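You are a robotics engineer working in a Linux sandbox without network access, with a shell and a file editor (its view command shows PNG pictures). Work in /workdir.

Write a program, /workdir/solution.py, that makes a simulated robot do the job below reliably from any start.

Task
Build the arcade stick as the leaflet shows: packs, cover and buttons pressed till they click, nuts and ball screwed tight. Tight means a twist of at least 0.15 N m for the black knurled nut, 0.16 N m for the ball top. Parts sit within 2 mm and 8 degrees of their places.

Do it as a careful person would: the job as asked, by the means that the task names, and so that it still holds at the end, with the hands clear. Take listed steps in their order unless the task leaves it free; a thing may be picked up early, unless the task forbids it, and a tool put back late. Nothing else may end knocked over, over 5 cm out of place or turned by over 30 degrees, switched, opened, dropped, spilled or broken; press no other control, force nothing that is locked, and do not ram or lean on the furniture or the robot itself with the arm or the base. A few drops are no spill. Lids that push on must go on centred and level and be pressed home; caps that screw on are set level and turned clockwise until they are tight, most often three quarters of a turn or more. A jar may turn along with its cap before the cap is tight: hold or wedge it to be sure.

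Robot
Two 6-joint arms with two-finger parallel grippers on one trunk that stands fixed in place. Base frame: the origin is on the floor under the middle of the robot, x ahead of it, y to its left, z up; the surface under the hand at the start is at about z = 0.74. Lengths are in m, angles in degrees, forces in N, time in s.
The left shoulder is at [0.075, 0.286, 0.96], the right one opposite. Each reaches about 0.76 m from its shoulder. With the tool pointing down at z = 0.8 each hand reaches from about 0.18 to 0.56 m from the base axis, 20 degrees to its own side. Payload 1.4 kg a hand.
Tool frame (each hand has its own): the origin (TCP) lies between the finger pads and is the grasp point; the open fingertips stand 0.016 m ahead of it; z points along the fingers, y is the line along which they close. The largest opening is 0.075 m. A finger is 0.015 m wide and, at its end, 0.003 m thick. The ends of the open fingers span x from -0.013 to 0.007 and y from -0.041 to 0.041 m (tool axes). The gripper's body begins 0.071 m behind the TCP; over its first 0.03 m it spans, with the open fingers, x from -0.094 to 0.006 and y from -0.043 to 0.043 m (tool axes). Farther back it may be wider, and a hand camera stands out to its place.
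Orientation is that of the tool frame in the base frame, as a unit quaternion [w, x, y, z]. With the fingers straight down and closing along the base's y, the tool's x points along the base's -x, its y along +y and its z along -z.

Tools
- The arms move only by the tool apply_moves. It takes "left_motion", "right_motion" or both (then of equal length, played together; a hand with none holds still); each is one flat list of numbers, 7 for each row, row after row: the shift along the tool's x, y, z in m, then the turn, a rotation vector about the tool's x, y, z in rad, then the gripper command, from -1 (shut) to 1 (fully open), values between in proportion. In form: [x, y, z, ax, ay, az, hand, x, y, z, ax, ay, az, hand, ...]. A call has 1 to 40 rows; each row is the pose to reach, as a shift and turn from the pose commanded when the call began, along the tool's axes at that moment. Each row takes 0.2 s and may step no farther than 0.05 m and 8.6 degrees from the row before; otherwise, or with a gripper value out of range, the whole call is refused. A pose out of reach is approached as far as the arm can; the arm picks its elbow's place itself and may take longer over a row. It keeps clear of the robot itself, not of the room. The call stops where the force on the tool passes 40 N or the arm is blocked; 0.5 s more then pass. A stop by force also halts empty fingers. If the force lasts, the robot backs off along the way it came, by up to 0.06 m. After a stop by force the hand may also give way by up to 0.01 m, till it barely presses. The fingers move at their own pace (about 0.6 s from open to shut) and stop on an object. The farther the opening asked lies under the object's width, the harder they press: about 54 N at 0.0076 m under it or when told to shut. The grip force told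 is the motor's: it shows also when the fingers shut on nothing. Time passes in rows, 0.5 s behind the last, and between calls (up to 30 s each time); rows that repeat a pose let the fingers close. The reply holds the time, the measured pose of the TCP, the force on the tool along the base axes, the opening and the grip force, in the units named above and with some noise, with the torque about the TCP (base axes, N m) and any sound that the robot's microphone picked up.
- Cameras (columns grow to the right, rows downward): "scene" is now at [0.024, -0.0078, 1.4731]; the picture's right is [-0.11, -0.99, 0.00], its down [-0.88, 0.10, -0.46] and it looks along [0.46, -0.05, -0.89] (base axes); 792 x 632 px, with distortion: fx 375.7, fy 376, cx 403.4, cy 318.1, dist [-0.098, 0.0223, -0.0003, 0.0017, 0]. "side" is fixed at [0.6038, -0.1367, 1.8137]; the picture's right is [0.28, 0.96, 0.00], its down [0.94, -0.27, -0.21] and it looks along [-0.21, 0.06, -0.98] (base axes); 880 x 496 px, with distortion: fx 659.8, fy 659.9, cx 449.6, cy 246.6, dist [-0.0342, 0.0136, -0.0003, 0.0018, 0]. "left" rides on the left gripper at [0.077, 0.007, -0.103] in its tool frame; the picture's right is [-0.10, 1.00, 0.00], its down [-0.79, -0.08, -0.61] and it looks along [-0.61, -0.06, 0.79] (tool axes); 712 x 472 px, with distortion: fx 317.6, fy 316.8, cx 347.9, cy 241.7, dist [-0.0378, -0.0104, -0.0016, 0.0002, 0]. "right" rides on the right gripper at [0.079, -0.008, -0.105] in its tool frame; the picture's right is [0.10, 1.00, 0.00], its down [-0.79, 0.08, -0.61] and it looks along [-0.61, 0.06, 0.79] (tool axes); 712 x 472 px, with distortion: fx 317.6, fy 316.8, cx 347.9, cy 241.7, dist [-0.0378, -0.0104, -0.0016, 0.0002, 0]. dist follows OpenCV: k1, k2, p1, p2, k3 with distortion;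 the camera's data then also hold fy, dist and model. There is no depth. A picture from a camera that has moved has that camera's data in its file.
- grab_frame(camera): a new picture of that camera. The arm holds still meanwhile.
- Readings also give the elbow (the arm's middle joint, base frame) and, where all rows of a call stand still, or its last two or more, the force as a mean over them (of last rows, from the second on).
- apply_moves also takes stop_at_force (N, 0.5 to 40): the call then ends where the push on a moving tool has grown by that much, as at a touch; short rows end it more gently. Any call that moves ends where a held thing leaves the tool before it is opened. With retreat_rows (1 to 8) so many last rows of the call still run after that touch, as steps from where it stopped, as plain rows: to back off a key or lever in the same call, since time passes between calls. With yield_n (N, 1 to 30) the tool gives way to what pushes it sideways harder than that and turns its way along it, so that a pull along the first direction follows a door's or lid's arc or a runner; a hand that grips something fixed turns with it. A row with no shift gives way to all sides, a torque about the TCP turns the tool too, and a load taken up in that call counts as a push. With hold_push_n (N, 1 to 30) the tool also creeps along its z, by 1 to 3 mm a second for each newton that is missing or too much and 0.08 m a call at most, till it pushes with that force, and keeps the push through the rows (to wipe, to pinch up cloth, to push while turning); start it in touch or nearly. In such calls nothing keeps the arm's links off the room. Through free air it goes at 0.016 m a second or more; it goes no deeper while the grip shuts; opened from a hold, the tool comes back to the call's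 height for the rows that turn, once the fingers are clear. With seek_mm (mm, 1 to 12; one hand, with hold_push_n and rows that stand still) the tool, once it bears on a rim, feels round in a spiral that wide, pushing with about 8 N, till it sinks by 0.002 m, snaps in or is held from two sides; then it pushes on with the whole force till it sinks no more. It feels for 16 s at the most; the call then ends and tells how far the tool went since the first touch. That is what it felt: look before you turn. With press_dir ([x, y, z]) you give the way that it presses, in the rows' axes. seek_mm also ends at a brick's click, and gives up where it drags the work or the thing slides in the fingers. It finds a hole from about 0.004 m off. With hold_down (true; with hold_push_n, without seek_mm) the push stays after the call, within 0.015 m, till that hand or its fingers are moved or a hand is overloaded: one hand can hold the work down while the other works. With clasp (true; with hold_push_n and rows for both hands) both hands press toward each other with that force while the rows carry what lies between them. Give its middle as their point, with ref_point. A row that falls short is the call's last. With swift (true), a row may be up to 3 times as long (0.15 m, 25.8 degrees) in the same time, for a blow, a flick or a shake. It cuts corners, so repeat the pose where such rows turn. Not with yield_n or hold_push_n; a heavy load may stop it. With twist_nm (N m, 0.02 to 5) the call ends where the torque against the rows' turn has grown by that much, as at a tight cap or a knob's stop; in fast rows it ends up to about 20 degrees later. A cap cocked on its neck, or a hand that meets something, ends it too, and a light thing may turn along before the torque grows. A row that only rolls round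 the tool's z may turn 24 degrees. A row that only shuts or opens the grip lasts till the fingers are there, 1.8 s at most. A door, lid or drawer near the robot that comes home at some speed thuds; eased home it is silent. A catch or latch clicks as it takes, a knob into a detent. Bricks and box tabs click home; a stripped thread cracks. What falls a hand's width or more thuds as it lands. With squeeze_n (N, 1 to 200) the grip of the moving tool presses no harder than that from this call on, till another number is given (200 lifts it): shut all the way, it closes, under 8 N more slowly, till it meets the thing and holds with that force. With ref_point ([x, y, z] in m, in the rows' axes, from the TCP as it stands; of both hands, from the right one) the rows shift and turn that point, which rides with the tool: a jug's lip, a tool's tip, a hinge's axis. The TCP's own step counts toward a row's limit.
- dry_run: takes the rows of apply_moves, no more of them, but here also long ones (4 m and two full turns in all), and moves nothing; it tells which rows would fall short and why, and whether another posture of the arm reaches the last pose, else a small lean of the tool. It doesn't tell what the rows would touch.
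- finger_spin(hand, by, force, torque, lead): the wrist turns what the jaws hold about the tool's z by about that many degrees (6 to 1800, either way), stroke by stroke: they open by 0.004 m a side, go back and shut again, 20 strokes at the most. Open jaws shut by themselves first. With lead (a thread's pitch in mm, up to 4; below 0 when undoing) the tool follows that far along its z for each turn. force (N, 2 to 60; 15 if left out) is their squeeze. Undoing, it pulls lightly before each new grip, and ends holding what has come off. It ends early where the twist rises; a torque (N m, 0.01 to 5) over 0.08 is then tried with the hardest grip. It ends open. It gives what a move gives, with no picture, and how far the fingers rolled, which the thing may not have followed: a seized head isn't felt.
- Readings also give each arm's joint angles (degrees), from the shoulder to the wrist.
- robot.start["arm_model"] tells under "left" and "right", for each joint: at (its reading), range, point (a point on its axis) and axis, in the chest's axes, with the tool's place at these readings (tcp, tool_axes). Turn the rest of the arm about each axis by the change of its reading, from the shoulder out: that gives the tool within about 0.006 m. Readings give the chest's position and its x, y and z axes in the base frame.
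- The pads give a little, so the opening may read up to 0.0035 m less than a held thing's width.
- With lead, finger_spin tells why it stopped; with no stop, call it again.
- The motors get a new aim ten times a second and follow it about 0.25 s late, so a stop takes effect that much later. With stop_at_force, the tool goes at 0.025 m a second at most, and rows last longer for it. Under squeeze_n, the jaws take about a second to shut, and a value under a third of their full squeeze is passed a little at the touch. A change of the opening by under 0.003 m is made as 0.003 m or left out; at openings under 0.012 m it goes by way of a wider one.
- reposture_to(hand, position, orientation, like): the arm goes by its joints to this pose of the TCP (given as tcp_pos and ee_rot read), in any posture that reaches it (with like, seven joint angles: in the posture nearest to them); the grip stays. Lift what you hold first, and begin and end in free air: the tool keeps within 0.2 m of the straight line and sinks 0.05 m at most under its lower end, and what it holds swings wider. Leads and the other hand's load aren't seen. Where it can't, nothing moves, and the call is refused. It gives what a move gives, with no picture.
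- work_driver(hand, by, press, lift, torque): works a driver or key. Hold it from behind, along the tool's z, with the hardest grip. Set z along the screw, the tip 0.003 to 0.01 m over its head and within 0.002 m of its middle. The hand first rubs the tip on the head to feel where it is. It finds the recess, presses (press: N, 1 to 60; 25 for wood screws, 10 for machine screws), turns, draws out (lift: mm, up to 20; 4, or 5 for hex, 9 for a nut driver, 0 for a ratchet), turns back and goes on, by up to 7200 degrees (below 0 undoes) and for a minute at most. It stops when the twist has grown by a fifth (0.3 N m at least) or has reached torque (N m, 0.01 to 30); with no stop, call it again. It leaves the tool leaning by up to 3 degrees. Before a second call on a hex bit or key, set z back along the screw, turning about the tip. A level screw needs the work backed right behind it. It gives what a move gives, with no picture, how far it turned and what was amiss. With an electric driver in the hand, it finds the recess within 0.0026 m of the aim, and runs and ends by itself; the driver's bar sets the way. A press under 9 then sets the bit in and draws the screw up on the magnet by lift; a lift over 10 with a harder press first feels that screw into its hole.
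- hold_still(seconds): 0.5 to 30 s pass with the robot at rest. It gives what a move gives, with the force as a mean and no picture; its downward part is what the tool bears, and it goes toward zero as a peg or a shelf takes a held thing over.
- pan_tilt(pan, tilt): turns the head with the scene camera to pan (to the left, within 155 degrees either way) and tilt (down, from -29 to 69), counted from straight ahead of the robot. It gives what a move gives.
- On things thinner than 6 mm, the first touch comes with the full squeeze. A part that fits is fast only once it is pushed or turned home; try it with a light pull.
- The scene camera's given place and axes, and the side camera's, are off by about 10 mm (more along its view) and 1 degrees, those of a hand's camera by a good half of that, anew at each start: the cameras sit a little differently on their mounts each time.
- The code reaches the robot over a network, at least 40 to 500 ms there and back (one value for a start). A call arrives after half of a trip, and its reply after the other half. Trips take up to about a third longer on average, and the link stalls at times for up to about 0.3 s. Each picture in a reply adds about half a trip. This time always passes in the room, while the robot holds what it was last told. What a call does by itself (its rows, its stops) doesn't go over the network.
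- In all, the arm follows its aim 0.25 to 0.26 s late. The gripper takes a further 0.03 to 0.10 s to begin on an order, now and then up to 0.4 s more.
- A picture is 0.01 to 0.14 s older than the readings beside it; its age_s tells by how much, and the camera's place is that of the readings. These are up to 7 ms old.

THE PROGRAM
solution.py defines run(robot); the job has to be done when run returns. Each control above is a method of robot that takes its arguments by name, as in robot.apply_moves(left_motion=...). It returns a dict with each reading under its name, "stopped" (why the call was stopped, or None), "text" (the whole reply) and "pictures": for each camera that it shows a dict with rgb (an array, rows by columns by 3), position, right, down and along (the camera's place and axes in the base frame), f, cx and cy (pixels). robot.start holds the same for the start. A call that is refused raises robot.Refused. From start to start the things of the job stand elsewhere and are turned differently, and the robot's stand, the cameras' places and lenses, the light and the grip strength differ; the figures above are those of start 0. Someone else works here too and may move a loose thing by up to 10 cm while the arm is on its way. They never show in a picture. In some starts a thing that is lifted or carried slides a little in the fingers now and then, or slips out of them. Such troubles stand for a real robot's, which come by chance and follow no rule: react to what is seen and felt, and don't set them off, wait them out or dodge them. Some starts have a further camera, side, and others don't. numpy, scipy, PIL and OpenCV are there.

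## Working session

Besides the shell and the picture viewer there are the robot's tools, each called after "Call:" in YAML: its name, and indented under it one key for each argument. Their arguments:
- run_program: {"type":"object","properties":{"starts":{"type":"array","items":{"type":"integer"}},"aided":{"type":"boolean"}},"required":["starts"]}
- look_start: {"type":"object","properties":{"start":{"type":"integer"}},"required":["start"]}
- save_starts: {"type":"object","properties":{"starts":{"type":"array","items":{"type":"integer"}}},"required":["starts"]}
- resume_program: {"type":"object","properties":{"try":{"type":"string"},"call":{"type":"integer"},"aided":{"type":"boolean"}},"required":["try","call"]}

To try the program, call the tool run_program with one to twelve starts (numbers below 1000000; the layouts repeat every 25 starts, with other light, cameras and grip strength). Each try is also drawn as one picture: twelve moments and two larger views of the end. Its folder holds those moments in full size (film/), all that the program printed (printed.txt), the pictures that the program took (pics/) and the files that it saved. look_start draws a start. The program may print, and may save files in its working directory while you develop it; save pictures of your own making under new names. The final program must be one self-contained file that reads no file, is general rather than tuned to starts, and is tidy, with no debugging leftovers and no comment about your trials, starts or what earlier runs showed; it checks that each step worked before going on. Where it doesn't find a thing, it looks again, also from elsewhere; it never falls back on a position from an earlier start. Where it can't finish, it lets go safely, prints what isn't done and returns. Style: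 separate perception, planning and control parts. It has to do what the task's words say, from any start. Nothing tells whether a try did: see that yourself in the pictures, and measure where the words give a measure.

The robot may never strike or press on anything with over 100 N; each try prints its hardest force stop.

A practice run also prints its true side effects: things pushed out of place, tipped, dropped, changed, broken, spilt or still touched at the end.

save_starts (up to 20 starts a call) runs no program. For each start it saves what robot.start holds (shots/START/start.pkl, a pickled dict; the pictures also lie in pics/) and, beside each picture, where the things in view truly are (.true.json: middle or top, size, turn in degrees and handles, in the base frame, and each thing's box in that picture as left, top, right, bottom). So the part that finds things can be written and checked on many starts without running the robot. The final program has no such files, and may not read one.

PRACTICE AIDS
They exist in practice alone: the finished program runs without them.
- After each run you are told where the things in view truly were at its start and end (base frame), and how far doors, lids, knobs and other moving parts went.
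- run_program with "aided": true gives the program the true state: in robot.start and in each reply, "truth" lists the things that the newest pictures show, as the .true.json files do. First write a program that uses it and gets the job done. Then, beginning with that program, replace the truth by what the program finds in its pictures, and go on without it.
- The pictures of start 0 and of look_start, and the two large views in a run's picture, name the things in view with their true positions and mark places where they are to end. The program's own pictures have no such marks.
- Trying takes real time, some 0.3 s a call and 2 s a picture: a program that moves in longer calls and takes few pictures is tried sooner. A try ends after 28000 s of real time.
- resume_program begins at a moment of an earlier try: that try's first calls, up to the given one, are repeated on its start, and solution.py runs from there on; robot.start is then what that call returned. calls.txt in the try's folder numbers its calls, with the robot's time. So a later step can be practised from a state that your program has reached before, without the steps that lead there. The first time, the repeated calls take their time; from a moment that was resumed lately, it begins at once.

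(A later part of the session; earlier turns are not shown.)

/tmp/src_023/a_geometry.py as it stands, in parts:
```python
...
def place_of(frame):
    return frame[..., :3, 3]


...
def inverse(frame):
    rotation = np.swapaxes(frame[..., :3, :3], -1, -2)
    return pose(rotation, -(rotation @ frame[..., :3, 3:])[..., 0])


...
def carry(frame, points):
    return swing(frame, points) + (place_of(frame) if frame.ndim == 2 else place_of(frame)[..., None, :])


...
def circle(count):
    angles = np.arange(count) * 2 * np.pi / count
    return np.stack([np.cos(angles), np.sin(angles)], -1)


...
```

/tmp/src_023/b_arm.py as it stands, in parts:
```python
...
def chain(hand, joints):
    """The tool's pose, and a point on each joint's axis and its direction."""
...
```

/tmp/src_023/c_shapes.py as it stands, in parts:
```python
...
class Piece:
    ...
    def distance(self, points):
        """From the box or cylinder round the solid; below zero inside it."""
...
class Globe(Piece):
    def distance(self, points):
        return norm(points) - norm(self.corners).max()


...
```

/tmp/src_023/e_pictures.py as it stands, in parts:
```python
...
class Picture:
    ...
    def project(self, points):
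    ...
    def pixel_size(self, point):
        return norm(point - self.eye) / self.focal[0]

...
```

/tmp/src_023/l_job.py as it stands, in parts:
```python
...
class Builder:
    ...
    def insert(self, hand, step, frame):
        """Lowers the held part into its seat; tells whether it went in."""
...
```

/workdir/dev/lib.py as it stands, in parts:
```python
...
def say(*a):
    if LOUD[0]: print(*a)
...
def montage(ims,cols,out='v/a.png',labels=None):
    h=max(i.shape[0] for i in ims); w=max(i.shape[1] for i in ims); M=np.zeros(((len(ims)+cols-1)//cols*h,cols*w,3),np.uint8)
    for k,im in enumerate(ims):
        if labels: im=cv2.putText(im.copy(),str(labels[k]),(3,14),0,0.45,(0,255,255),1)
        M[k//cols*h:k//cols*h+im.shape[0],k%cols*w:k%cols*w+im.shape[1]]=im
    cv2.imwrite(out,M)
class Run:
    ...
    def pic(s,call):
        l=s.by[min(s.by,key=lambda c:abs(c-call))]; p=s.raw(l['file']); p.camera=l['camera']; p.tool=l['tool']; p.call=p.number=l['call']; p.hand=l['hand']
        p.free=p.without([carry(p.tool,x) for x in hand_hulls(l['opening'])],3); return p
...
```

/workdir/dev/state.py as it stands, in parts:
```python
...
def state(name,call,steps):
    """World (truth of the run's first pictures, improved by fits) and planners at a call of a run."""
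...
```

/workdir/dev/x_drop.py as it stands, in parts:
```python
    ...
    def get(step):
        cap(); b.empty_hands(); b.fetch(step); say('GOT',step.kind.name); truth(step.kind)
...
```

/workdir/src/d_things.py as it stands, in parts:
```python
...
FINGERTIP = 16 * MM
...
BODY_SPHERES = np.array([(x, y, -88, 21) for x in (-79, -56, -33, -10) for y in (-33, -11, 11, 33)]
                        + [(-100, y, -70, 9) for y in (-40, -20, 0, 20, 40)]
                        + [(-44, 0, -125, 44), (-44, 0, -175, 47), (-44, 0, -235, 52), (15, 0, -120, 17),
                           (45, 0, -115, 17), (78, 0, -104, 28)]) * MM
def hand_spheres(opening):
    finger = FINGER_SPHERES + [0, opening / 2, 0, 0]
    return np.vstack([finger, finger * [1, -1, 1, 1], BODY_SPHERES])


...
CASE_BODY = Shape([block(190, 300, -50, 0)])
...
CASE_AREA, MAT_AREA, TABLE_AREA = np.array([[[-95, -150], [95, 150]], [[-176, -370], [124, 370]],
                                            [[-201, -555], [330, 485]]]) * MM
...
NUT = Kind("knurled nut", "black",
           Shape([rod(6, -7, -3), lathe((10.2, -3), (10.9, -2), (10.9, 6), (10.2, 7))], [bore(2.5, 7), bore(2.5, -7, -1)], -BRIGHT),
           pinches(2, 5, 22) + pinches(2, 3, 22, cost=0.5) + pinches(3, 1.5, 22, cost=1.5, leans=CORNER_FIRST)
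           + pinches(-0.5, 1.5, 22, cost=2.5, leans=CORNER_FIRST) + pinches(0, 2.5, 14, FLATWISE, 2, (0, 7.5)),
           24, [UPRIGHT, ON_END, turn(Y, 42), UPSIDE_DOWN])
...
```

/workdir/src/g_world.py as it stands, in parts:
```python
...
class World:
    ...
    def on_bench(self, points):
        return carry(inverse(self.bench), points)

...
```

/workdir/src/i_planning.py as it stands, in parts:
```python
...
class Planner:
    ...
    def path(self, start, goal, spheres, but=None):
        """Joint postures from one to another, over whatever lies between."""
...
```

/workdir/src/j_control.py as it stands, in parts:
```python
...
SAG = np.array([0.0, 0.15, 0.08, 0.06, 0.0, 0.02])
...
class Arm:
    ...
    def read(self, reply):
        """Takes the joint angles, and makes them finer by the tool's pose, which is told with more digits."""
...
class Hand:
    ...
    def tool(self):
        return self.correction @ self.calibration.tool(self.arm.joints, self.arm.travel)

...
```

```bash
cd /workdir; cat src/g_world.py; sed -n 1,229p src/d_things.py
```

```text
# ======================================================================================================================
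# What is known of the bench
# ======================================================================================================================

@dataclass(eq=False)
class Part:
    """A part is loose, held or mounted. `views` are the close views of it where it lies, and `rivals` other poses that
    they allow; `unseen` are the directions in which a ball's bore may yet be; `turned` is how far it has been screwed."""
    kind: Kind
    frame: np.ndarray
    state: str = "loose"
    views: list = field(default_factory=list)
    rivals: list = field(default_factory=list)
    support: float = 0.0
    setbacks: int = 0
    turned: float = 0.0
    is_fast: bool = False
    unseen: np.ndarray = field(default_factory=lambda: spread_directions(500))


@dataclass
class Obstacle:
    """Surfaces are exactly known and may be approached closely; all else is better given room."""
    shape: Shape
    frame: np.ndarray
    margin: float = 1.5 * MM
    is_surface: bool = False

    def __post_init__(self):
        corners = carry(self.frame, self.shape.corners)
        self.low, self.high, self.inward = corners.min(0), corners.max(0), inverse(self.frame)


def inside_by(area, points):
    """How far points lie inside a rectangle; below zero outside it."""
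    return np.minimum(points[..., :2] - area[0], area[1] - points[..., :2]).min(-1)


class World:
    """The bench is placed by where the case is first found. The case itself may get pushed about on it."""

    def __init__(self):
        self.bench, self.case, self.leaflet, self.washer_place = None, None, None, None
        self.grounds, self.props, self.parts, self.blanks, self.missed_places, self.failed_grasps = [], [], [], [], [], []
        self.last_places, self.raised_hands, self.handled_kinds = {}, {}, set()

    def set_bench(self, case):
        self.bench, self.case, self.leaflet, stand = case, case, case @ LEAFLET_POSE, case @ STAND_POSE
        self.washer_place = place_of(stand) * [1, 1, 0] + WASHER_STAND_TOP * Z
        self.grounds = [Obstacle(MAT, case, 1 * MM, True), Obstacle(TABLE, case, 1 * MM, True), Obstacle(STAND_FOOT, stand)]
        self.props = [Obstacle(PEGS, case), Obstacle(CARD, case, 2 * MM), Obstacle(STAND_PIN, stand)]

    def move_case(self, case):
        say("CASE MOVED", offset_of(case, self.case) / PU, offset_of(case, self.bench) / PU)  # dev
        for part in self.parts:
            if part.state == "mounted":
                part.frame = case @ inverse(self.case) @ part.frame
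        self.case = case

    def uprights(self):
        """What stands up from the bench, the case first."""
        if self.case is None:
            return []
        return [Obstacle(CASE_BODY, self.case, 1 * MM, True), Obstacle(CASE_STUDS, self.case),
                Obstacle(LEAFLET, self.leaflet, 5 * MM), *self.props]

    def on_bench(self, points):
        return carry(inverse(self.bench), points)

    def inside_case(self, points):
        return inside_by(CASE_AREA, carry(inverse(self.case), points))

    def is_on_plate(self, point):
        """Whether a point lies over the plate of the mounted lever unit."""
        return (any(part.kind is LEVER and part.state == "mounted" for part in self.parts)
                and inside_by(PLATE_AREA, carry(inverse(self.case), point)) > 0)

    def dark_marks(self):
        """The outlines of what shows dark on the case."""
        outlines = [carry(self.case, level(outline, 0)) for outline in CASE_HOLES + CASE_RAILS + [CASE_STRIPE]]
        return [outline for outline in outlines if not self.is_on_plate(outline.mean(0))]

    def obstacles(self, hand=None, but=None):
        found = [Obstacle(part.kind.shape, part.frame) for part in self.parts if part is not but and part.state != "held"]
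        for other in SIDES:
            if hand not in (None, other):
                found.append(Obstacle(PARKED_ARM, pose(place=shoulder_of(other)), 20 * MM))
                if other in self.raised_hands:
                    found.append(Obstacle(WHOLE_HAND, self.raised_hands[other], 12 * MM))
        return self.grounds + self.uprights() + found

    def floor(self, point):
        """The height of what lies under a point."""
        if self.inside_case(point) > 0:
            return PLATE_TOP if self.is_on_plate(point) else CASE_TOP
        if norm((point - self.washer_place)[:2]) < 6 * MM:
            return WASHER_STAND_TOP
        return MAT_TOP if inside_by(MAT_AREA, self.on_bench(point)) > 0 else TABLE_TOP

    def may_have_tumbled(self, kind):
        """The large parts lie upright till they have been in the fingers."""
        return kind.is_large and kind in self.handled_kinds

    def rests(self, kind):
        return kind.rests if self.may_have_tumbled(kind) or not kind.is_large else kind.rests[:1]

    def resting(self, kind, attitude, point):
        """The pose of a part that is turned so and rests on what lies under the point."""
        return pose(attitude[:3, :3], np.r_[point[:2], self.floor(point) + kind.shape.depth(attitude)])

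    def at_mat_edge(self, kind, point):
        return abs(inside_by(MAT_AREA, self.on_bench(point))) < kind.shape.radius + 8 * MM

    def views_needed(self, part):
        """One close view will do for a part that stands on a level place; one on its side is seen from all round."""
        if part.kind is not BALL and part.frame[2, 2] < 0.35:
            return 3
        return 2 if part.kind is BALL or part.frame[2, 2] < 0.998 or self.at_mat_edge(part.kind, place_of(part.frame)) else 1

    def stretches(self):
        """Places whose surroundings together cover the table, the far ones first."""
        places = grid((0.19, 0.03, -0.13), np.linspace(0.4, -0.46, 6), [0.0]).reshape(3, 6, 3)
        places[1] = places[1, ::-1]
        return carry(self.bench, places.reshape(-1, 3))

    def loose_parts(self):
        return [part for part in self.parts if part.state == "loose"]

    def lose(self, part):
        self.parts = [other for other in self.parts if other is not part]
        self.last_places[part.kind] = place_of(part.frame)

    def forget_loose_parts(self):
        self.parts, self.blanks = [part for part in self.parts if part.state != "loose"], []

    def parts_at(self, point):
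        return [part for part in self.parts
                if part.state != "held" and part.kind.shape.distance(carry(inverse(part.frame), point)) < 2 * MM]

    def is_blank(self, kind, point):
        """Whether a close look has shown that no such part is there, or it is the bright plate that passes for one."""
        return (any(other is kind and norm(place - point) < 0.015 for other, place in self.blanks)
                or kind.colour == "white" and self.is_on_plate(point))

    def lacking(self, parts):
        """The kinds that the leaflet calls for beyond the given parts."""
        return list((Counter(step.kind for step in LEAFLET_STEPS) - Counter(part.kind for part in parts)).elements())

    def lookalikes(self, kind):
        unmounted = self.lacking(part for part in self.parts if part.state == "mounted")
        return [kind] + [other for group in LOOKALIKES if kind in group for other in group
                         if other is not kind and other in unmounted]

    def hulls(self, but=None, unchecked=True, sunken=False):
        """The corners of each convex piece of the parts. Sunken pieces are those that a loose part may lie on."""
        return [hull for part in self.parts if part is not but and (unchecked or part.views or part.state != "loose")
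                for hull in (carry(part.frame, piece.corners) for piece in part.kind.shape.pieces)
                if sunken or part.state != "mounted" or hull[:, 2].max() > PLATE_TOP + 0.5 * MM]


# ======================================================================================================================
# The hand and the things of the job (dimensions in mm)
# ======================================================================================================================

TABLE_TOP, MAT_TOP, WASHER_STAND_TOP, CASE_TOP, PLATE_TOP = 0.740, 0.748, 0.7567, 0.798, 0.800
FINGERTIP = 16 * MM
FINGER_RIDGE = np.array([[4.95, 2.79, 16.2], [5.09, 7.62, -11.25], [5.6, 22.1, -47.35]]) * MM
FINGER_BACK = np.array([[4.93, 0.06, 15.95], [-5.99, 0.1, 16.0], [-18.61, 0.08, 1.85], [-41.5, 1.57, -24.0]]) * MM


def finger_outline(opening):
    """The edges of the dark fingers that stand out against the room in the hand's own camera."""
    edges = []
    for side, (line, outward) in itertools.product((1, -1), ((FINGER_RIDGE, Y), (FINGER_BACK, -Y))):
        line = (line + opening / 2 * Y) * [1, side, 1]
        edges.append(edge_samples(line[:-1], line[1:], 2.5 * MM, outward=side * outward, tint=-BRIGHT, sort=MARK))
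    return Shape([], edges)


def hand_hulls(opening):
    """Convex pieces that cover the fingers and the gripper's body in the hand's own camera."""
    sections = [[(x, y, z) for x in (front, back) for y in (-0.3, thick)] for front, back, thick, z in
                ((5.3, -6.5, 3.1, 16.5), (5.5, -30, 7.9, -11), (9, -75, 30, -64))]
    fingers = [(np.vstack(sections[i:i + 2]) * MM + opening / 2 * Y) * [1, side, 1] for i in (0, 1) for side in (1, -1)]
    return fingers + [block(110, 130, -85, -58, at=(-43, 0)).corners]


def finger_spheres():
    """Spheres (x, y, z, radius) that fill the finger whose pad lies in the plane y = 0."""
    spheres = []
    for z in (14.6, 11, 6, 0, -7, -15, -25, -37, -50, -62):
        radius = np.interp(z, (-53, -11, 16), (24.7, 7.6, 2.8)) / 2
        front, back = 6 - radius, np.interp(z, (-62, -41, 2, 16), (-82, -57, -19, -6.5)) + radius
        spheres += [(x, radius, z, radius) for x in np.linspace(back, front, int((front - back) / (radius + 2.5)) + 2)]
    return np.array(spheres) * MM


FINGER_SPHERES = finger_spheres()
BODY_SPHERES = np.array([(x, y, -88, 21) for x in (-79, -56, -33, -10) for y in (-33, -11, 11, 33)]
                        + [(-100, y, -70, 9) for y in (-40, -20, 0, 20, 40)]
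                        + [(-44, 0, -125, 44), (-44, 0, -175, 47), (-44, 0, -235, 52), (15, 0, -120, 17),
                           (45, 0, -115, 17), (78, 0, -104, 28)]) * MM


def hand_spheres(opening):
    finger = FINGER_SPHERES + [0, opening / 2, 0, 0]
    return np.vstack([finger, finger * [1, -1, 1, 1], BODY_SPHERES])


LARGE_HOLES = [(-4, -8), (10, -45), (10, -82), (4, -119), (-42, -8), (-28, -45), (-28, -82), (-34, -119)]
SMALL_HOLES = [(62, -45), (62, -82), (62, -119)]
BATTERY_BAY, ENCODER_BAY, COVER_PLACE, LEVER_HOLE = (62, 103), (62, 48), (62, 76.5), (-28, 92)
STUDS = [(14, 92), (-70, 92)]

CASE_HOLES = ([circle(24) * 15 + at for at in LARGE_HOLES] + [circle(24) * 12 + at for at in SMALL_HOLES]
              + [rectangle(21.6, 21.6) + LEVER_HOLE, rectangle(14.5, 24.5) + BATTERY_BAY, rectangle(14.5, 21.5) + ENCODER_BAY])
PLATE_AREA = np.add([[-52, -27], [52, 27]], LEVER_HOLE) * MM
CASE_STRIPE, CASE_RIM = rectangle(2.1, 72) + (-75.8, -57.5), rectangle(95, 150)
CASE_FACE = Shape([], [*[mark(hole, 0, -BRIGHT, spacing=5) for hole in CASE_HOLES],
                       mark(CASE_STRIPE, 0, -Y, spacing=8), mark(CASE_RIM, 0, BRIGHT, spacing=8)])
CASE_BODY = Shape([block(190, 300, -50, 0)])
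CASE_STUDS = Shape([block(5, 5, 0, 12, at) for at in STUDS])
CASE_RAILS = [rectangle(20, 3) + (62, y) for y in (20, 133)]

# The bench, in the frame that the case has at first: the mat's and the table's outlines and what stands on them.
CASE_AREA, MAT_AREA, TABLE_AREA = np.array([[[-95, -150], [95, 150]], [[-176, -370], [124, 370]],
                                            [[-201, -555], [330, 485]]]) * MM
MAT = Shape([block(300, 740, -58, -50, (-26, 0))], tint=-BRIGHT, spacing=10)
TABLE = Shape([block(546, 1300, -100, -58, (72, -165))], spacing=100)
PEGS = Shape([block(6, 6, -50, -41, (-64, y)) for y in (195, 315)])
STAND_FOOT, STAND_PIN, STAND_POSE = Shape([rod(10, -50, -41.5)]), Shape([rod(5.5, -41.5, -37.5)]), shift(-0.064, 0.255)
CARD = Shape([block(12, 86, -50, -4, (120, 325))])
LEAFLET, LEAFLET_POSE = Shape([block(60, 424, -10, 305, (25, 0))], spacing=100), shift(0.135, 0, -0.05) @ turn(Y, 33)
LEAFLET_SIDES = Shape([], [edge_samples(level(rectangle(0, 212)[1:3], 5), level(rectangle(0, 212)[1:3], 90), 6 * MM,
                                        outward=[Y, -Y], tint=BRIGHT, sort=MARK)])
CHEST = Shape([block(320, 860, 800, 856), block(120, 120, 856, 1500)], spacing=100)
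SHOULDER, PARKED_ARM = Shape([rod(58, -100, 70)], spacing=100), Shape([rod(75, -80, 300)], spacing=100)
WHOLE_HAND = Shape([block(205, 125, -320, -60, (4, 0)), block(85, 95, -60, 16, (-32, 0))], spacing=100)


ANY_LEAN = np.arange(0, 360, 7.5)
CORNER_FIRST = np.add.outer([0, 90, 180, 270], np.arange(22.5, 68, 3.75)).ravel()


def pinch(bite, leans):
    """Poses of the tool whose fingertips pass the origin by `bite` mm, turned from pointing up by `leans`."""
    return turn(Y, leans) @ shift(0.3 * bite * MM, 0, bite * MM - FINGERTIP)


def pinches(height, bite, width, closings=np.eye(4), cost=0.0, leans=ANY_LEAN):
    """Grasps that shut on a point of a part's axis."""
    frames = shift(z=height * MM) @ products(closings, pinch(bite, leans))
    return [(frame, width * MM, cost) for frame in frames]


class Kind:
    """A sort of part: its shape, how it may be grasped, the spins that leave it as it was, and how it can rest."""

    def __init__(self, name, colour, shape, grasps, spins, rests, label=None, flips=np.eye(4)):
        self.name, self.colour, self.label, self.shape, self.rests = name, colour, label, shape, rests
        self.shape_over_case = shape.untinted() if colour in ("white", "black") else shape
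        self.period, self.is_round, self.is_large = 360 / spins, spins > 2, shape.radius > 0.04
        self.spins = products(flips, turn(Z, np.arange(spins) * self.period))
        frames, widths, costs = map(np.array, zip(*grasps))
        free = np.ones(len(frames), bool)
        for width in np.unique(widths):
            spheres, chosen = hand_spheres(width + 2 * MM), widths == width
            free[chosen] = (shape.distance(carry(frames[chosen], spheres[:, :3])) - spheres[:, 3]).min(1) > 0
        self.grasps, self.widths, self.costs = frames[free], widths[free], costs[free]

    def turn_between(self, first, second):
        return gap(first @ self.spins, second)[1].min()


UPRIGHT, ON_END, ON_SIDE, UPSIDE_DOWN = np.eye(4), turn(Y, 90), turn(X, 90), turn(X, 180)
BOTH_WAYS, CROSSWISE, FLATWISE = turn(Z, [0, 180]), turn(Z, [90, 270]), turn(X, [90, 270])
TINTS = {name: np.array(tint) / 2 for name, tint in dict(
    red=(1, -0.6, -0.4), orange=(0.8, 0, -0.8), yellow=(0.45, 0.45, -0.9), green=(-0.7, 1, -0.3),
    blue=(-0.8, 0, 0.8), purple=(0.25, -0.9, 0.65), white=2 * BRIGHT).items()}


def button(colour, hole):
    pieces = [lathe((hole - 1.5, -14.5), (hole - 0.35, -12.6), (hole - 0.35, 6.5)), rod(hole + 1.45, 6.5, 9.6),
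              lathe((hole - 2.7, 9.6), (hole - 2.7, 12.6), (0.7 * hole - 2, 13.9), (2, 14.5))]
    grasps = pinches(8, 4, 2 * hole + 3) + pinches(8, 7, 2 * hole + 3, cost=-0.3)
    return Kind(f"{colour} button", colour, Shape(pieces, tint=TINTS[colour]), grasps, 24, [UPRIGHT, turn(Y, 85), UPSIDE_DOWN])


def pack(name, length, colour, stripe):
    shape = Shape([block(length - 0.3, 27.5, -9, 8.8)], [mark(rectangle(4, 11) + (length / 2 - 6.2, 0), 8.8, TINTS[stripe])],
                  TINTS[colour])
    grasps = (pinches(5, 3, 28, BOTH_WAYS) + pinches(5, 3, length, CROSSWISE, 0.5) + pinches(0, 4, 28, BOTH_WAYS, 0.5)
              + pinches(0, 4, length, CROSSWISE, 1) + pinches(0, 4, 18, FLATWISE, 1)
              + pinches(7.5, 1.5, length, CROSSWISE, 1, CORNER_FIRST))
    return Kind(name, colour, shape, grasps, 1, [UPRIGHT, ON_SIDE, inverse(ON_SIDE), UPSIDE_DOWN], stripe)


def bore(radius, z, facing=1):
    return mark(circle(16) * radius, z, -BRIGHT, facing)


BALL_RADIUS = 17.5
BATTERY = pack("battery pack", 48, "blue", "red")
ENCODER = pack("encoder", 42, "purple", "white")
COVER = Kind("bay cover", "black",
             Shape([block(120.6, 41.8, -7, 6.9)], [mark(rectangle(57.3, 17.9), -7, 0 * BRIGHT, -1, 2)], spacing=4),
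             [grasp for x in (0, -22, 22, -44, 44) for height, cost in ((2, 0), (-3, 2))
              for grasp in pinches(height, 4, 42, shift(x * MM), cost + (x / 40) ** 2)]
             + pinches(0, 4, 14, FLATWISE, 2), 2, [UPRIGHT, ON_END, ON_SIDE, UPSIDE_DOWN])
LEVER = Kind("lever unit", "grey",
             Shape([block(40, 40, -34.5, -8), block(104, 54, -8, -6), rod(4.55, -6, 25.3), rod(2.6, 25.3, 34.3)],
                   [mark(circle(12) * 3 + (x, 0), -6, -BRIGHT) for x in (-42, 42)], spacing=4),
             pinches(15, 9, 9, turn(Z, np.arange(0, 180, 15))) + pinches(-22, 6, 40, turn(Z, [0, 90]), 2),
             2, [UPRIGHT, turn(X, 75), turn(X, 121), turn(Y, 141)])
NUT = Kind("knurled nut", "black",
           Shape([rod(6, -7, -3), lathe((10.2, -3), (10.9, -2), (10.9, 6), (10.2, 7))], [bore(2.5, 7), bore(2.5, -7, -1)], -BRIGHT),
           pinches(2, 5, 22) + pinches(2, 3, 22, cost=0.5) + pinches(3, 1.5, 22, cost=1.5, leans=CORNER_FIRST)
           + pinches(-0.5, 1.5, 22, cost=2.5, leans=CORNER_FIRST) + pinches(0, 2.5, 14, FLATWISE, 2, (0, 7.5)),
           24, [UPRIGHT, ON_END, turn(Y, 42), UPSIDE_DOWN])
SLEEVE = Kind("shaft sleeve", "white", Shape([rod(6.85, -14.5, 14.5)], [bore(4.8, 14.5), bore(4.8, -14.5, -1)]),
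              pinches(5, 7, 14) + pinches(0, 4, 14, cost=0.5) + pinches(0, 1.5, 14, cost=1, leans=CORNER_FIRST)
              + pinches(0, 2, 29, FLATWISE, 2, (0, 7.5)),
              24, [UPRIGHT, ON_END], flips=turn(X, [0, 180]))
WASHER = Kind("dust washer", "black", Shape([rod(19, -1, 1)], [mark(circle(16) * 7.5, 1, 0 * BRIGHT)]),
              pinches(0, 3.5, 38) + pinches(0, -0.3, 38, cost=3), 24, [UPRIGHT])
BALL = Kind("ball top", "red", Shape([ball(BALL_RADIUS, -17.1)], tint=TINTS["red"]),
            pinches(0, 8, 35) + pinches(0, 4, 35, cost=1.5) + pinches(0, 8, 35, turn(X, [-40, -20, 20, 40]), 0.7), 24, [UPRIGHT, ON_END])
BUTTONS = {colour: button(colour, 15) for colour in ("red", "yellow", "green", "blue")}
BUTTONS.update({colour: button(colour, 12) for colour in ("white", "orange")})
SEARCH_ORDER = [(BALL, BUTTONS["red"]), (BATTERY, BUTTONS["blue"]), (ENCODER,), (BUTTONS["green"],), (BUTTONS["yellow"],),
                (BUTTONS["orange"],), (COVER,), (BUTTONS["white"],), (LEVER,), (NUT, WASHER), (SLEEVE,)]
LOOKALIKES = [(BALL, BUTTONS["red"]), (BATTERY, BUTTONS["blue"]), (NUT, WASHER), (SLEEVE, BUTTONS["white"])]


@dataclass
class Snap:
    """A part that is pushed home till it clicks: while it is held, or afterwards with the fingertips."""
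    force: float
    while_held: bool = False


@dataclass
class Thread:
    """A part that is screwed on by about `length` degrees, till it withstands `twist` (N m), a good way above tight.

    The fingers take it at `height` on its axis with `bite` (mm). Under `squeeze` they slip before the thread strips.
    """
    length: float
    twist: float
    height: float
    bite: float
    width: float
    squeeze: float


class Step:
    """One part's place on the case, and heights above that place in mm: coming down, the part meets its counterpart at
    `entry` and is safely in below `caught`; the hand aims as low as `lowest`, and lets go at `let_go`. The part may
    arrive tipped up by one of `tilts`."""

    def __init__(self, kind, at, z, entry, caught, lowest, let_go, fastening=None, yaw=0, tilts=(0,)):
        self.kind, self.fastening, self.tilts = kind, fastening, tilts
        self.seat = shift(at[0] * MM, at[1] * MM, z * MM) @ turn(Z, yaw)
        self.entry, self.caught, self.lowest, self.let_go = entry * MM, caught * MM, lowest * MM, let_go * MM

    def stages(self):
        """The heights through which the part is lowered, with a check at each."""
        top = self.entry + 4 * MM
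        return np.linspace(top, self.lowest, int((top - self.lowest) / (11.5 * MM)) + 2)

    def arrivals(self):
        """The poses in which the part may be let go, tipped about its near lower edge."""
        hinge = carry(self.seat, self.kind.shape.corners).min(0)
        return shift(z=self.let_go) @ about(hinge, turn(Y, np.negative(self.tilts))) @ self.seat


LEAFLET_STEPS = [
    Step(BATTERY, BATTERY_BAY, 1, 8, 12, 2, 0, Snap(12, while_held=True), yaw=90),
    Step(ENCODER, ENCODER_BAY, 1, 8, 12, 2, 0, Snap(12, while_held=True), yaw=90),
    Step(COVER, COVER_PLACE, 7, 10, 4.5, -2, 1, Snap(26), yaw=90, tilts=(0, 5, 10, 15)),
    Step(LEVER, LEVER_HOLE, 8, 27, 3.5, -3, 0),
    *[Step(NUT, at, 10, 9, 13, 2, 5, Thread(2200, 0.26, 2, 4, 22, 200)) for at in STUDS],
    Step(SLEEVE, LEVER_HOLE, 17, 40, 23, 10, 10),
    Step(WASHER, LEVER_HOLE, 4, 29, 20, 7, 7),
    Step(BALL, LEVER_HOLE, 51, 9, 13, 2, 6, Thread(2200, 0.25, 2, 9, 35, 25)),
    *[Step(BUTTONS[colour], at, -6.5, 21, 14, 10, 10, Snap(14)) for colour, at in zip(
        "white orange white red yellow green blue green blue red yellow".split(), SMALL_HOLES + LARGE_HOLES)]]
```

```bash
cd /workdir; cat > /tmp/e1.py <<'E'
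import sys; sys.path.insert(0,'dev')
from lib import *
import re
np.set_printoptions(precision=1,suppress=True,linewidth=200)
for s in (1010,1060,1110,1085,1135,1023,1048,1073,1098,1123,1148):
    lines=open(f'runs/025_start{s}/say.txt').read().splitlines()
    on=False; out=[]
    for l in lines:
        if '=====' in l: on='LEDGE' in l
        if on and re.search('take |at grasp|gripped|MISHAP|GOT| rough [lr]',l): out.append(l)
    print('##',s)
    rough={}; cur=''
    for l in out:
        w=l.split()
        if w[2]=='rough': rough[w[3]]=l[l.index('['):l.index(']')+1]
        elif w[2]=='take':
            if cur: print(cur)
            h=w[5]; cur=f'{w[0]} {h[0]} c{w[7]} '+(re.sub(r'\s+',' ',rough.get(h,'')) if 'True' in l else 'normal')
        elif w[2]=='at': v=l[l.index('[')+1:-1].split(); cur+=' |%s'%(','.join('%.0f'%float(x) for x in v[:3]))
        elif w[2]=='gripped': cur+=' grip %.1f %sN'%(float(w[3])*1e3,w[4])
        else: cur+=' '+' '.join(w[2:5])
    print(cur)
E
python3 /tmp/e1.py; sed -n 40,45p runs/025_start1010/calls.txt | cut -c1-300
```

```text
## 1010
36 l c5.1 [-60.39 -13.05 4.29 1.23 0.59] |-0,-0,5 |1,-1,5 |0,-1,5 MISHAP something is
52 r c7.3 [-57.39 -14.33 5.33 0.23 0.34] |2,-0,6 |2,-0,5 |2,0,5 MISHAP something is
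68 l c9.9 [-57.06 -13.47 4.33 0.64 -1.97] |-0,-0,1 grip 22.2 12.2N
82 l c0.0 normal |-1,-0,1 grip 20.6 54.0N GOT knurled nut
## 1060
42 l c5.4 [-57.75 -13.78 4.46 1.08 0.29] |-1,-0,6 |0,0,6 |0,1,6 MISHAP something is
62 r c6.4 [-58.06 -12.48 9.45 0.99 3.86] |1,1,6 |1,1,6 |1,2,6 MISHAP something is
84 l c9.2 [-56.85 -13.24 5.38 1.18 0.3 ] |-1,-0,5 |0,-1,4 |1,-1,4 MISHAP something is
101 l c9.6 [ 60. -33.32 1.81 -0.34 2.53] |-0,-1,0 grip 15.7 0.0N MISHAP the fingers
## 1110
 MISHAP no hand MISHAP no hand MISHAP no hand MISHAP no hand
## 1085
36 l c5.2 [-58.57 -13.09 6.14 1.6 1.15] |-0,-1,6 |-0,-1,7 |0,-1,6 MISHAP something is
52 r c6.4 [-57.69 -12.58 8.55 1.04 3.31] |1,1,7 |2,0,6 |2,0,6 MISHAP something is
74 l c9.7 [-57.57 -12.92 5.41 0.92 -0.47] |-1,-1,1 grip 22.3 13.7N MISHAP the left
91 r c1.7 [ 57.97 -10.28 -8.45 3.16 0.86] |1,-0,2 |-0,-1,1 grip 21.1 14.4N
107 r c0.5 normal |1,-1,-1 grip 20.9 54.1N GOT knurled nut
## 1135
40 l c5.5 [-56.2 -13.4 6.65 0.48 1.79] |-0,0,6 |-0,0,6 |-0,-1,6 MISHAP something is
59 l c9.4 [-60.69 -12.56 5.66 1.25 1.72] |-2,-1,2 |-2,0,0 grip 22.5 12.1N
75 l c0.0 normal |-1,1,1 grip 20.8 54.4N GOT knurled nut
## 1023
38 l c6.6 [ 52.31 -14.32 -4.05 1.02 2.31] |-0,-1,6 |0,-0,7 |-0,-1,6 MISHAP something is
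55 l c10.8 [ 52.95 -13.19 -4.77 1.6 4. ] |-0,-1,11 MISHAP something is
67 l c9.6 [ 68.97 -23.48 -2.41 0.68 4. ] |-1,0,0 grip 14.6 5.2N MISHAP the fingers
82 l c10.6 [ 71.04 -20.37 -4.97 -0.16 3.68] |-1,-0,1 grip 18.5 0.1N MISHAP the fingers
## 1048
122 l c5.6 [ 50.34 -15.08 -2.93 2.27 1.64] |1,-1,7 |0,-1,7 |1,-1,7 MISHAP something is
137 l c9.3 [ 66.84 -22.81 -2.77 1.09 3.11] |-0,0,4 |-1,1,4 |-1,1,4 MISHAP something is
154 l c9.7 [ 67.85 -22.18 -3.17 0.92 3.94] |-1,-0,1 grip 16.2 6.7N MISHAP the fingers
166 l c10.8 [-54.72 -12.57 9.89 0.37 0.62] |-2,1,5 |-2,2,5 |-1,2,5 MISHAP something is
## 1073
38 l c6.4 [ 56.53 -15.86 -1.69 2.17 1.34] |0,-1,1 grip 21.4 12.1N MISHAP the left
58 l c11.0 normal |0,2,0 |1,0,1 grip 20.8 52.1N
76 l c1.3 normal |0,-0,-0 grip 20.8 51.6N GOT knurled nut
## 1098
38 l c6.8 [ 52.08 -16.3 -1.67 1.75 1.48] |0,-0,7 |1,-0,7 |1,-1,7 MISHAP something is
53 l c10.8 [ 52.13 -14.07 -3.87 2.07 2.66] |1,-1,8 |2,-0,7 |2,-0,7 MISHAP something is
68 l c9.9 [-63.61 -12.95 5.81 -0.68 0.56] |0,-0,1 grip 15.4 5.2N MISHAP the fingers
80 l c5.0 [ 69.94 -22.16 -4.51 2.06 2.37] |1,-0,1 grip 19.2 12.2N
98 l c8.3 normal |0,-1,0 grip 20.3 52.3N GOT knurled nut
## 1123
160 l c6.4 [ 54.06 -14.96 -3.51 2.11 3.42] |-3,0,1 |-1,1,1 grip 14.0 39.1N MISHAP the left
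183 l c0.0 normal |-0,1,0 grip 20.7 52.8N GOT knurled nut
## 1148
38 l c5.9 [ 54.74 -14.82 -5.33 1.8 1.59] |-1,-2,6 |-1,-1,6 |-1,-1,6 MISHAP something is
55 l c8.4 [ 66.66 -21.39 -2.62 1.61 3.39] |-0,-1,1 grip 15.2 2.9N MISHAP the fingers
72 l c7.7 [ 88.74 -6.63 -20. 2.23 3.2 ] |1,0,1 grip 14.0 10.4N
90 l c5.5 normal |-0,1,0 grip 20.3 52.2N GOT knurled nut
40 82.8 s apply_moves
41 83.8 s reposture_to
42 86.8 s apply_moves
43 87.9 s reposture_to
44 90.9 s apply_moves
45 91.9 s reposture_to
```

```bash
cd /workdir; cat dev/lib.py; cat dev/state.py
```

```text
import glob,pickle,time,sys,json
for f in sorted(glob.glob('/workdir/src/[a-h]_*.py')): exec(compile(open(f).read(),f,'exec'))
NOTES=[]
def note(tag,**kw): NOTES.append(dict(tag=tag,**kw))
PU=np.array([MM]*3+[DEG]*3); LOUD=[0]
def say(*a):
    if LOUD[0]: print(*a)
np.set_printoptions(precision=2,suppress=True,linewidth=190)
def quaternion_pose(place,w): return pose(Rotation.from_quat(np.roll(w,-1)).as_matrix(),place)
def overlay(pic,items,centre=None,half=60,sc=4,free=None):
    c=pic.project(place_of(items[0][1]) if centre is None else centre); x0,y0=np.round(c).astype(int)-half
    im=(255*(pic.rgb/255.)**.7).astype(np.uint8)
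    if free is not None: im=np.where(free[...,None]>0,im,im//2+np.uint8([0,0,60]))
    im=cv2.warpAffine(im[...,::-1].copy(),np.array([[sc,0,-x0*sc],[0,sc,-y0*sc]],float),(int(2*half*sc),)*2,flags=cv2.INTER_CUBIC)
    for sh,fr in items:
        e,_,px,ac=pic.edge_lines(sh,fr)
        for u,k in zip(px,e['sort']): cv2.circle(im,tuple(np.round((u-[x0,y0])*sc).astype(int).tolist()),1,(255,0,255) if k==MARK else (255,255,0),-1)
    return im
def montage(ims,cols,out='v/a.png',labels=None):
    h=max(i.shape[0] for i in ims); w=max(i.shape[1] for i in ims); M=np.zeros(((len(ims)+cols-1)//cols*h,cols*w,3),np.uint8)
    for k,im in enumerate(ims):
        if labels: im=cv2.putText(im.copy(),str(labels[k]),(3,14),0,0.45,(0,255,255),1)
        M[k//cols*h:k//cols*h+im.shape[0],k%cols*w:k%cols*w+im.shape[1]]=im
    cv2.imwrite(out,M)
class Run:
    def __init__(s,d):
        s.d=d if '/' in d else glob.glob('/workdir/runs/'+d+'*')[0]; s.L=pickle.load(open(s.d+'/log.pkl','rb'))
        s.files=sorted((f for f in glob.glob(s.d+'/pics/*.png') if not f.split('/')[-1].startswith('000')),key=lambda f:int(f.split('/')[-1].split('_')[0]))
        s.looks=[l for l in s.L if l['tag'] in('look','extra')]; s.truths={l['call']:l['truth'] for l in s.L if l['tag']=='truth'}; hf=[f for f in s.files if 'scene' not in f and 'side' not in f]
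        for l,f in zip(s.looks,hf): l['file']=f
        s.looks=[l for l in s.looks if l['tag']=='look']; s.by={l['call']:l for l in s.looks}; s.scenes=[f for f in s.files if 'scene' in f]
    def raw(s,f):
        j=json.load(open(f[:-4]+'.json')); j['rgb']=cv2.imread(f)[...,::-1]; return Picture(j)
    def pic(s,call):
        l=s.by[min(s.by,key=lambda c:abs(c-call))]; p=s.raw(l['file']); p.camera=l['camera']; p.tool=l['tool']; p.call=p.number=l['call']; p.hand=l['hand']
        p.free=p.without([carry(p.tool,x) for x in hand_hulls(l['opening'])],3); return p
    def fit(s,call): return [l for l in s.L if l['tag']=='fit' and l['call']==call][-1]
KINDS={k.name:k for k in (BATTERY,ENCODER,COVER,LEVER,NUT,SLEEVE,WASHER,BALL,*BUTTONS.values())}
TR=pickle.load(open('/workdir/dev/truth.pkl','rb'))
NAMES={'lever':LEVER,'sleeve':SLEEVE,'washer':WASHER,'battery':BATTERY,'encoder':ENCODER,'cover':COVER,'nut':NUT,'ball':BALL,**{c+' button':k for c,k in BUTTONS.items()}}
def kind_of(n): return [k for s,k in NAMES.items() if s in n][0]
DATA=sorted(glob.glob('/workdir/runs/01[124]_start*'))
def dataset(d):
    r=Run(d); r.s=int(d.split('start')[-1])%25; r.W=W=World(); C=[l for l in r.L if l["tag"]=="case"][0]["case"]; W.set_bench(C); T=TR[r.s]
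    w=[t for t in T if 'washer' in t['name']][0]['centre']; M=W.case@inverse(shift(w[0]+.066,w[1]-.255,CASE_TOP))
    r.truth=[(kind_of(t['name']),carry(M,np.array(t['centre'])),t) for t in T]
    r.scene=p=r.raw(r.scenes[0]); g=search_case(p,p.free,W.case,.04,[0]); f=fit_pose(CASE_FACE,[(p,p.free)],g,belief(15,1),reaches=(3,2,2)); p.camera=W.case@inverse(f.frame)@p.camera; r.leaflet=find_leaflet(p,C); W.leaflet=r.leaflet
    return r
def to_mine(r):
    W=[l for l in r.L if l['tag']=='case'][0]['case']; s=int(r.d.split('start')[-1])%25; w=[t for t in TR[s] if 'washer' in t['name']][0]['centre']
    return W@inverse(shift(w[0]+.066,w[1]-.255,CASE_TOP))
MOVED={'350':283,'354':594,'355':214,'356':163}
exec(open('dev/lib.py').read()); exec(open('src/i_planning.py').read())
def state(name,call,steps):
    """World (truth of the run's first pictures, improved by fits) and planners at a call of a run."""
    r=Run(name); W=World(); W.set_bench([l for l in r.L if l['tag']=='case'][0]['case']); M=to_mine(r); PL={}
    for h in SIDES:
        l=[l for l in r.looks if l['hand']==h][0]; c=Calibration(h,inverse(chain(h,l['joints'])[0])@l['told'])
        for l in r.looks:
            if l['call']<=call and l['hand']==h and l['seen']: c.add_camera(l['joints'],l['travel'],*l['seen'][:2])
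        PL[h]=Planner(W,c)
    seen={}
    for c,T in r.truths.items():
        if c<=call:
            for t in T:
                try: k=kind_of(t['name'])
                except IndexError: continue
                p=carry(M,np.array(t['centre']))
                if W.inside_case(p)<0 and p[2]<.79: seen[k.name,tuple((p[:2]/.02).round())]=(k,p,t,c)
    for st in LEAFLET_STEPS[:steps]: W.parts.append(Part(st.kind,W.case@st.seat,'mounted'))
    for k,p,t,c in sorted(seen.values(),key=lambda v:-v[3]):
        if k in W.lacking(W.parts) and not W.parts_at(p):
            fr=pose(turn(Z,t['yaw']+{BATTERY:180,ENCODER:180,LEVER:90}.get(k,0))[:3,:3],p)
            for f in r.L:
                if f['tag']=='fit' and f['call']<=call and f['kind']==k.name and norm(place_of(f['frame'])-p)<.012: fr=f['frame']
            W.parts.append(Part(k,fr))
    return r,W,PL
```

```bash
cd /workdir; cat > /tmp/e2.py <<'E'
exec(open('dev/state.py').read())
import re
for s,cases in ((1010,[(40,'left'),(56,'right'),(72,'left')]),(1023,[(42,'left'),(59,'left'),(71,'left'),(86,'left')]),(1073,[(42,'left')])):
  for call,h in cases:
    r,W,PL=state(f'025_start{s}',call,0)
    l=[l for l in r.L if l['tag']=='play' and l['call']==call][0]
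    f=[f for f in r.L if f['tag']=='fit' and f['call']<call and f['kind']=='knurled nut' and f['frame'][2,2]<.9][-1]['frame']
    c=PL[h].calibration; op=l['aims'][-1,6]
    for nm,j in (('aim',l['aims'][-1,:6]+SAG),('is',l['joints'])):
        T=c.tool(j); tips=carry(T,np.array([(x,sd*(op/2+y),FINGERTIP) for sd in (1,-1) for x,y in ((.005,.003),(-.006,.003))]))
        b=W.on_bench(tips); print(s,call,nm,'tips: into mat',(b[:,0]-MAT_AREA[0,0])*1e3,'z',(tips[:,2]-.74)*1e3,'nut x',(W.on_bench(place_of(f))[0]-MAT_AREA[0,0])*1e3//1,'dist',NUT.shape.distance(carry(inverse(f),tips))*1e3)
    print('   ',re.findall(h+r'_wrist_force.*',l['text']),re.findall(h+r'_ft_torque.*',l['text']))
E
python3 /tmp/e2.py
```

```text
Traceback (most recent call last):
  File "/tmp/e2.py", line 9, in <module>
    for nm,j in (('aim',l['aims'][-1,:6]+SAG),('is',l['joints'])):
                                         ^^^
NameError: name 'SAG' is not defined
```

```bash
cd /workdir; sed -i "1a SAG = np.array([0.0, 0.15, 0.08, 0.06, 0.0, 0.02])" /tmp/e2.py; python3 /tmp/e2.py
```

```text
1010 40 aim tips: into mat [ -2.87   3.17 -32.74 -26.71] z [ 7.99  5.55 12.05  9.61] nut x -13.0 dist [7.74 7.94 8.82 8.39]
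1010 40 is tips: into mat [ -2.1    3.97 -31.96 -25.89] z [13.59 11.19 17.45 15.05] nut x -13.0 dist [ 8.79  6.72 10.75  7.67]
    ['left_wrist_force: [0.7, -1.2, 1.8]'] ['left_ft_torque: [-0.11, -0.25, -0.04]']
1010 56 aim tips: into mat [ -1.06   4.88 -31.17 -25.23] z [ 9.82  7.09 13.16 10.43] nut x -14.0 dist [7.72 9.9  6.91 8.07]
1010 56 is tips: into mat [  0.92   6.83 -29.32 -23.41] z [16.07 13.38 19.22 16.53] nut x -14.0 dist [10.52 10.27  9.16  7.12]
    ['right_wrist_force: [-0.4, -0.7, 3.5]'] ['right_ft_torque: [-0.2, -0.3, -0.1]']
1010 72 aim tips: into mat [ -1.31   4.54 -31.92 -26.07] z [ 8.88  6.09 10.57  7.78] nut x -13.0 dist [6.45 8.71 8.02 9.62]
1010 72 is tips: into mat [ -1.02   4.8  -31.66 -25.84] z [ 9.91  7.13 11.88  9.09] nut x -13.0 dist [6.76 8.5  8.01 9.18]
    ['left_wrist_force: [0.0, -0.5, -0.8]'] ['left_ft_torque: [-0.02, -0.01, -0.03]']
1023 42 aim tips: into mat [-28.11 -21.46  -0.4    6.25] z [13.23 10.49 10.97  8.22] nut x -9.0 dist [9.28 6.79 7.21 7.91]
1023 42 is tips: into mat [-28.16 -21.49  -0.53   6.15] z [19.66 16.87 17.51 14.72] nut x -9.0 dist [13.67  8.02  9.86  6.79]
    ['left_wrist_force: [-3.0, 1.3, 12.2]'] ['left_ft_torque: [0.69, -1.25, 0.26]']
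1023 59 aim tips: into mat [-28.53 -22.29  -0.05   6.19] z [13.24 10.12 10.61  7.49] nut x -9.0 dist [9.5  6.32 7.55 8.12]
1023 59 is tips: into mat [-28.34 -22.1    0.07   6.31] z [24.71 21.52 22.   18.8 ] nut x -9.0 dist [17.65 11.35 12.28  8.92]
    ['left_wrist_force: [-4.1, 0.6, 17.1]'] ['left_ft_torque: [1.02, -1.72, 0.32]']
1023 71 aim tips: into mat [  0.95   6.09 -29.28 -24.14] z [10.8   8.16 13.68 11.04] nut x -9.0 dist [ 7.06  7.12 10.12  6.37]
1023 71 is tips: into mat [  0.27   5.38 -30.   -24.89] z [11.53  8.87 14.4  11.74] nut x -9.0 dist [ 7.3   6.89 11.1   6.91]
    ['left_wrist_force: [-0.1, 0.2, -1.0]'] ['left_ft_torque: [0.0, -0.02, -0.07]']
1023 86 aim tips: into mat [-30.15 -26.39   2.99   6.75] z [13.47  8.95 12.22  7.7 ] nut x -10.0 dist [10.25  6.49  7.57  7.78]
1023 86 is tips: into mat [-31.32 -27.59   1.83   5.56] z [14.81 10.27 13.4   8.86] nut x -10.0 dist [12.01  7.97  6.7   6.66]
    ['left_wrist_force: [-1.9, 1.0, 2.0]'] ['left_ft_torque: [0.03, 0.01, 0.0]']
1073 42 aim tips: into mat [-27.33 -21.6    2.77   8.51] z [10.26  7.43  9.01  6.17] nut x -8.0 dist [7.8  6.58 8.04 8.65]
1073 42 is tips: into mat [-27.22 -21.45   2.82   8.59] z [11.06  8.18  9.89  7.02] nut x -8.0 dist [7.96 6.14 8.13 8.72]
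    ['left_wrist_force: [0.6, -1.1, 0.7]'] ['left_ft_torque: [0.01, 0.02, -0.02]']
```

```bash
cd /workdir; cat > /tmp/e3.py <<'E'
exec(open('dev/state.py').read())
import re
SAG = np.array([0.0, 0.15, 0.08, 0.06, 0.0, 0.02])
for s in (1010,1060,1085,1135,1023,1048,1073,1098,1123,1148):
  lines=open(f'runs/025_start{s}/say.txt').read().splitlines(); on=False; cases=[]; rough=False
  for l in lines:
    w=l.split()
    if '=====' in l: on='LEDGE' in l
    if on and ' take ' in l and 'MISHAP' not in l: rough='True' in l; h=w[5]; cases.append(None)
    if on and rough and 'at grasp' in l: cases[-1]=(int(w[0]),h,float(l[l.index('[')+1:-1].split()[2]))
  r,W,PL=state(f'025_start{s}',60,0)
  for call,h,dz in filter(None,cases):
    l=[l for l in r.L if l['tag']=='play' and l['call']==call][0]
    lk=[k for k in r.looks if k['call']<call][-1]; c=PL[h].calibration
    T=lk['tool']@inverse(c.tool(lk['joints']))@c.tool(l['joints'])
    P=carry(inverse(W.case)@T,np.array([(-.094,y,-.071) for y in (-.043,.043)]))*1e3
    S=carry(inverse(W.case)@T,BODY_SPHERES[:,:3]); d=CASE_BODY.distance(S)-BODY_SPHERES[:,3]
    F=np.array(eval(re.findall(h+r'_wrist_force: (.*)',l['text'])[0])); M=np.array(eval(re.findall(h+r'_ft_torque: (.*)',l['text'])[0]))
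    rr=np.cross(F,M)/(F@F); rr=rr+F/F[2]*(.798-T[2,3]-rr[2])
    print(s,call,h[0],'dz %4.1f'%dz,'corners x+95,y,z',(P+[95,0,0]).round().ravel(),'d %.1f'%(d.min()*1e3),'Fz',F[2],'contact tool',(T[:3,:3].T@rr*1e3).round() if F[2]>3 else '')
E
python3 /tmp/e3.py
```

```text
1010 44 l dz  5.0 corners x+95,y,z [-58. -33.  27.  11.  17.  18.] d 7.0 Fz 2.6 contact tool 
1010 60 r dz  5.0 corners x+95,y,z [-60. -36.  24.  10.  14.  18.] d 6.3 Fz 3.5 contact tool [-92.  31. -51.]
1010 72 l dz  0.7 corners x+95,y,z [-63. -38.  16.   8.  10.  12.] d 0.5 Fz -0.8 contact tool 
1060 50 l dz  5.9 corners x+95,y,z [-59. -32.  26.  11.  18.  18.] d 6.5 Fz 2.2 contact tool 
1060 70 r dz  5.9 corners x+95,y,z [-57. -33.  22.  12.  18.  18.] d 6.5 Fz 3.1 contact tool [-87.  38. -50.]
1060 92 l dz  4.0 corners x+95,y,z [-58. -35.  24.  11.  16.  18.] d 6.5 Fz 1.3 contact tool 
1060 105 l dz  0.0 corners x+95,y,z [  3. 165. -23. -72. 207. -28.] d -0.7 Fz -0.4 contact tool 
1085 44 l dz  6.5 corners x+95,y,z [-51. -30.  28.  15.  23.  18.] d 6.9 Fz 2.0 contact tool 
1085 60 r dz  5.7 corners x+95,y,z [-60. -31.  29.  10.  18.  18.] d 7.1 Fz 3.1 contact tool [-93.  51. -53.]
1085 78 l dz  1.4 corners x+95,y,z [-64. -37.  21.   7.  10.  13.] d 1.9 Fz -0.7 contact tool 
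1085 97 r dz  1.2 corners x+95,y,z [  4. 141.  12. -70. 185.  20.] d 1.1 Fz 0.8 contact tool 
1135 48 l dz  5.7 corners x+95,y,z [-60. -33.  26.   8.  18.  17.] d 6.4 Fz 2.9 contact tool 
1135 65 l dz  0.4 corners x+95,y,z [-62. -32.  20.   7.  19.  11.] d 0.3 Fz 0.3 contact tool 
1023 46 l dz  6.2 corners x+95,y,z [ 15. 145.  17. -51. 200.  22.] d 5.9 Fz 11.0 contact tool [-93. -39. -53.]
1023 59 l dz 11.2 corners x+95,y,z [ 15. 151.  17. -53. 204.  23.] d 7.0 Fz 17.1 contact tool [-95. -37. -53.]
1023 71 l dz  0.4 corners x+95,y,z [-71. -20.  19.   4.  22.  11.] d 0.3 Fz -1.0 contact tool 
1023 86 l dz  1.1 corners x+95,y,z [ -6. 187.  -7. -86. 220.  -4.] d 17.0 Fz 2.0 contact tool 
1048 130 l dz  6.7 corners x+95,y,z [ 16. 149.  17. -51. 202.  22.] d 6.6 Fz 12.2 contact tool [-85. -35. -50.]
1048 145 l dz  4.2 corners x+95,y,z [-58. -13.  30.  12.  35.  17.] d 6.0 Fz 5.2 contact tool [-97.  37. -53.]
1048 158 l dz  0.9 corners x+95,y,z [ -6. 183.  -2. -85. 215.   4.] d 16.8 Fz 0.4 contact tool 
1048 174 l dz  4.9 corners x+95,y,z [-59.  -9.  31.  11.  39.  17.] d 6.1 Fz 4.0 contact tool [-117.   46.  -59.]
1073 42 l dz  0.9 corners x+95,y,z [  9. 159.  11. -63. 207.  13.] d 8.5 Fz 0.7 contact tool 
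1098 46 l dz  6.8 corners x+95,y,z [ 12. 153.  17. -57. 204.  21.] d 8.0 Fz 12.5 contact tool [-90. -36. -52.]
1098 61 l dz  6.9 corners x+95,y,z [ 16. 150.  17. -51. 204.  19.] d 6.6 Fz 14.2 contact tool [-100.  -42.  -55.]
1098 72 l dz  0.6 corners x+95,y,z [-68. -21.  20.   6.  22.  12.] d 1.4 Fz 0.8 contact tool 
1098 84 l dz  0.8 corners x+95,y,z [ -5. 185.  -2. -85. 216.   5.] d 16.6 Fz 1.5 contact tool 
1123 166 l dz  0.7 corners x+95,y,z [  8. 157.  11. -62. 206.  14.] d 6.8 Fz 1.5 contact tool 
1148 46 l dz  5.9 corners x+95,y,z [ 16. 146.  17. -50. 201.  24.] d 6.5 Fz 8.8 contact tool [-90. -35. -51.]
1148 59 l dz  0.8 corners x+95,y,z [ -2. 179.  -2. -80. 215.   1.] d 14.0 Fz 1.0 contact tool 
1148 76 l dz  0.9 corners x+95,y,z [ -24.  188.   12. -105.  195.   41.] d 24.6 Fz -0.8 contact tool 
```

```bash
cd /workdir; cat > /tmp/e4.py <<'E'
exec(open('dev/lib.py').read())
ims=[]
for name in ('023_start398','023_start400','023_start403'):
    r=Run(name)
    b=[l for l in r.L if l['tag']=='bore']
    for l in b:
        p=r.pic(l['number'])
        if place_of(l['frame'])[2]>.84:
            other='left' if p.hand=='right' else 'right'
            pl=[q for q in r.L if q['tag']=='play' and q['hand']==other and q['call']<l['call']][-1]
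            T=chain(other,pl['joints'])[0]; op=.034
            lk=[k for k in r.looks if k['hand']==other and k['call']<l['call']][-1]
            T=T@inverse(chain(other,lk['joints'])[0])@lk['tool']
            im=(255*(p.rgb/255.)**.6).astype(np.uint8)[...,::-1].copy(); im=cv2.resize(im,None,fx=1.4,fy=1.4)
            for s in hand_spheres(op):
                if s[2]<-.045 and s[2]>-.09:
                    c=carry(T,s[:3]); u=p.project(c)*1.4; cv2.circle(im,tuple(u.round().astype(int).tolist()),int(1.4*s[3]/p.pixel_size(c)),(255,255,0),1)
            for y in (-1,1): cv2.circle(im,tuple((1.4*p.project(carry(T,np.array([-.093,y*.039,-.053])))).round().astype(int).tolist()),4,(255,0,255),-1)
            ims.append(im); break
montage(ims[:2],2)
E
python3 /tmp/e4.py
```

```text
(no output)
```

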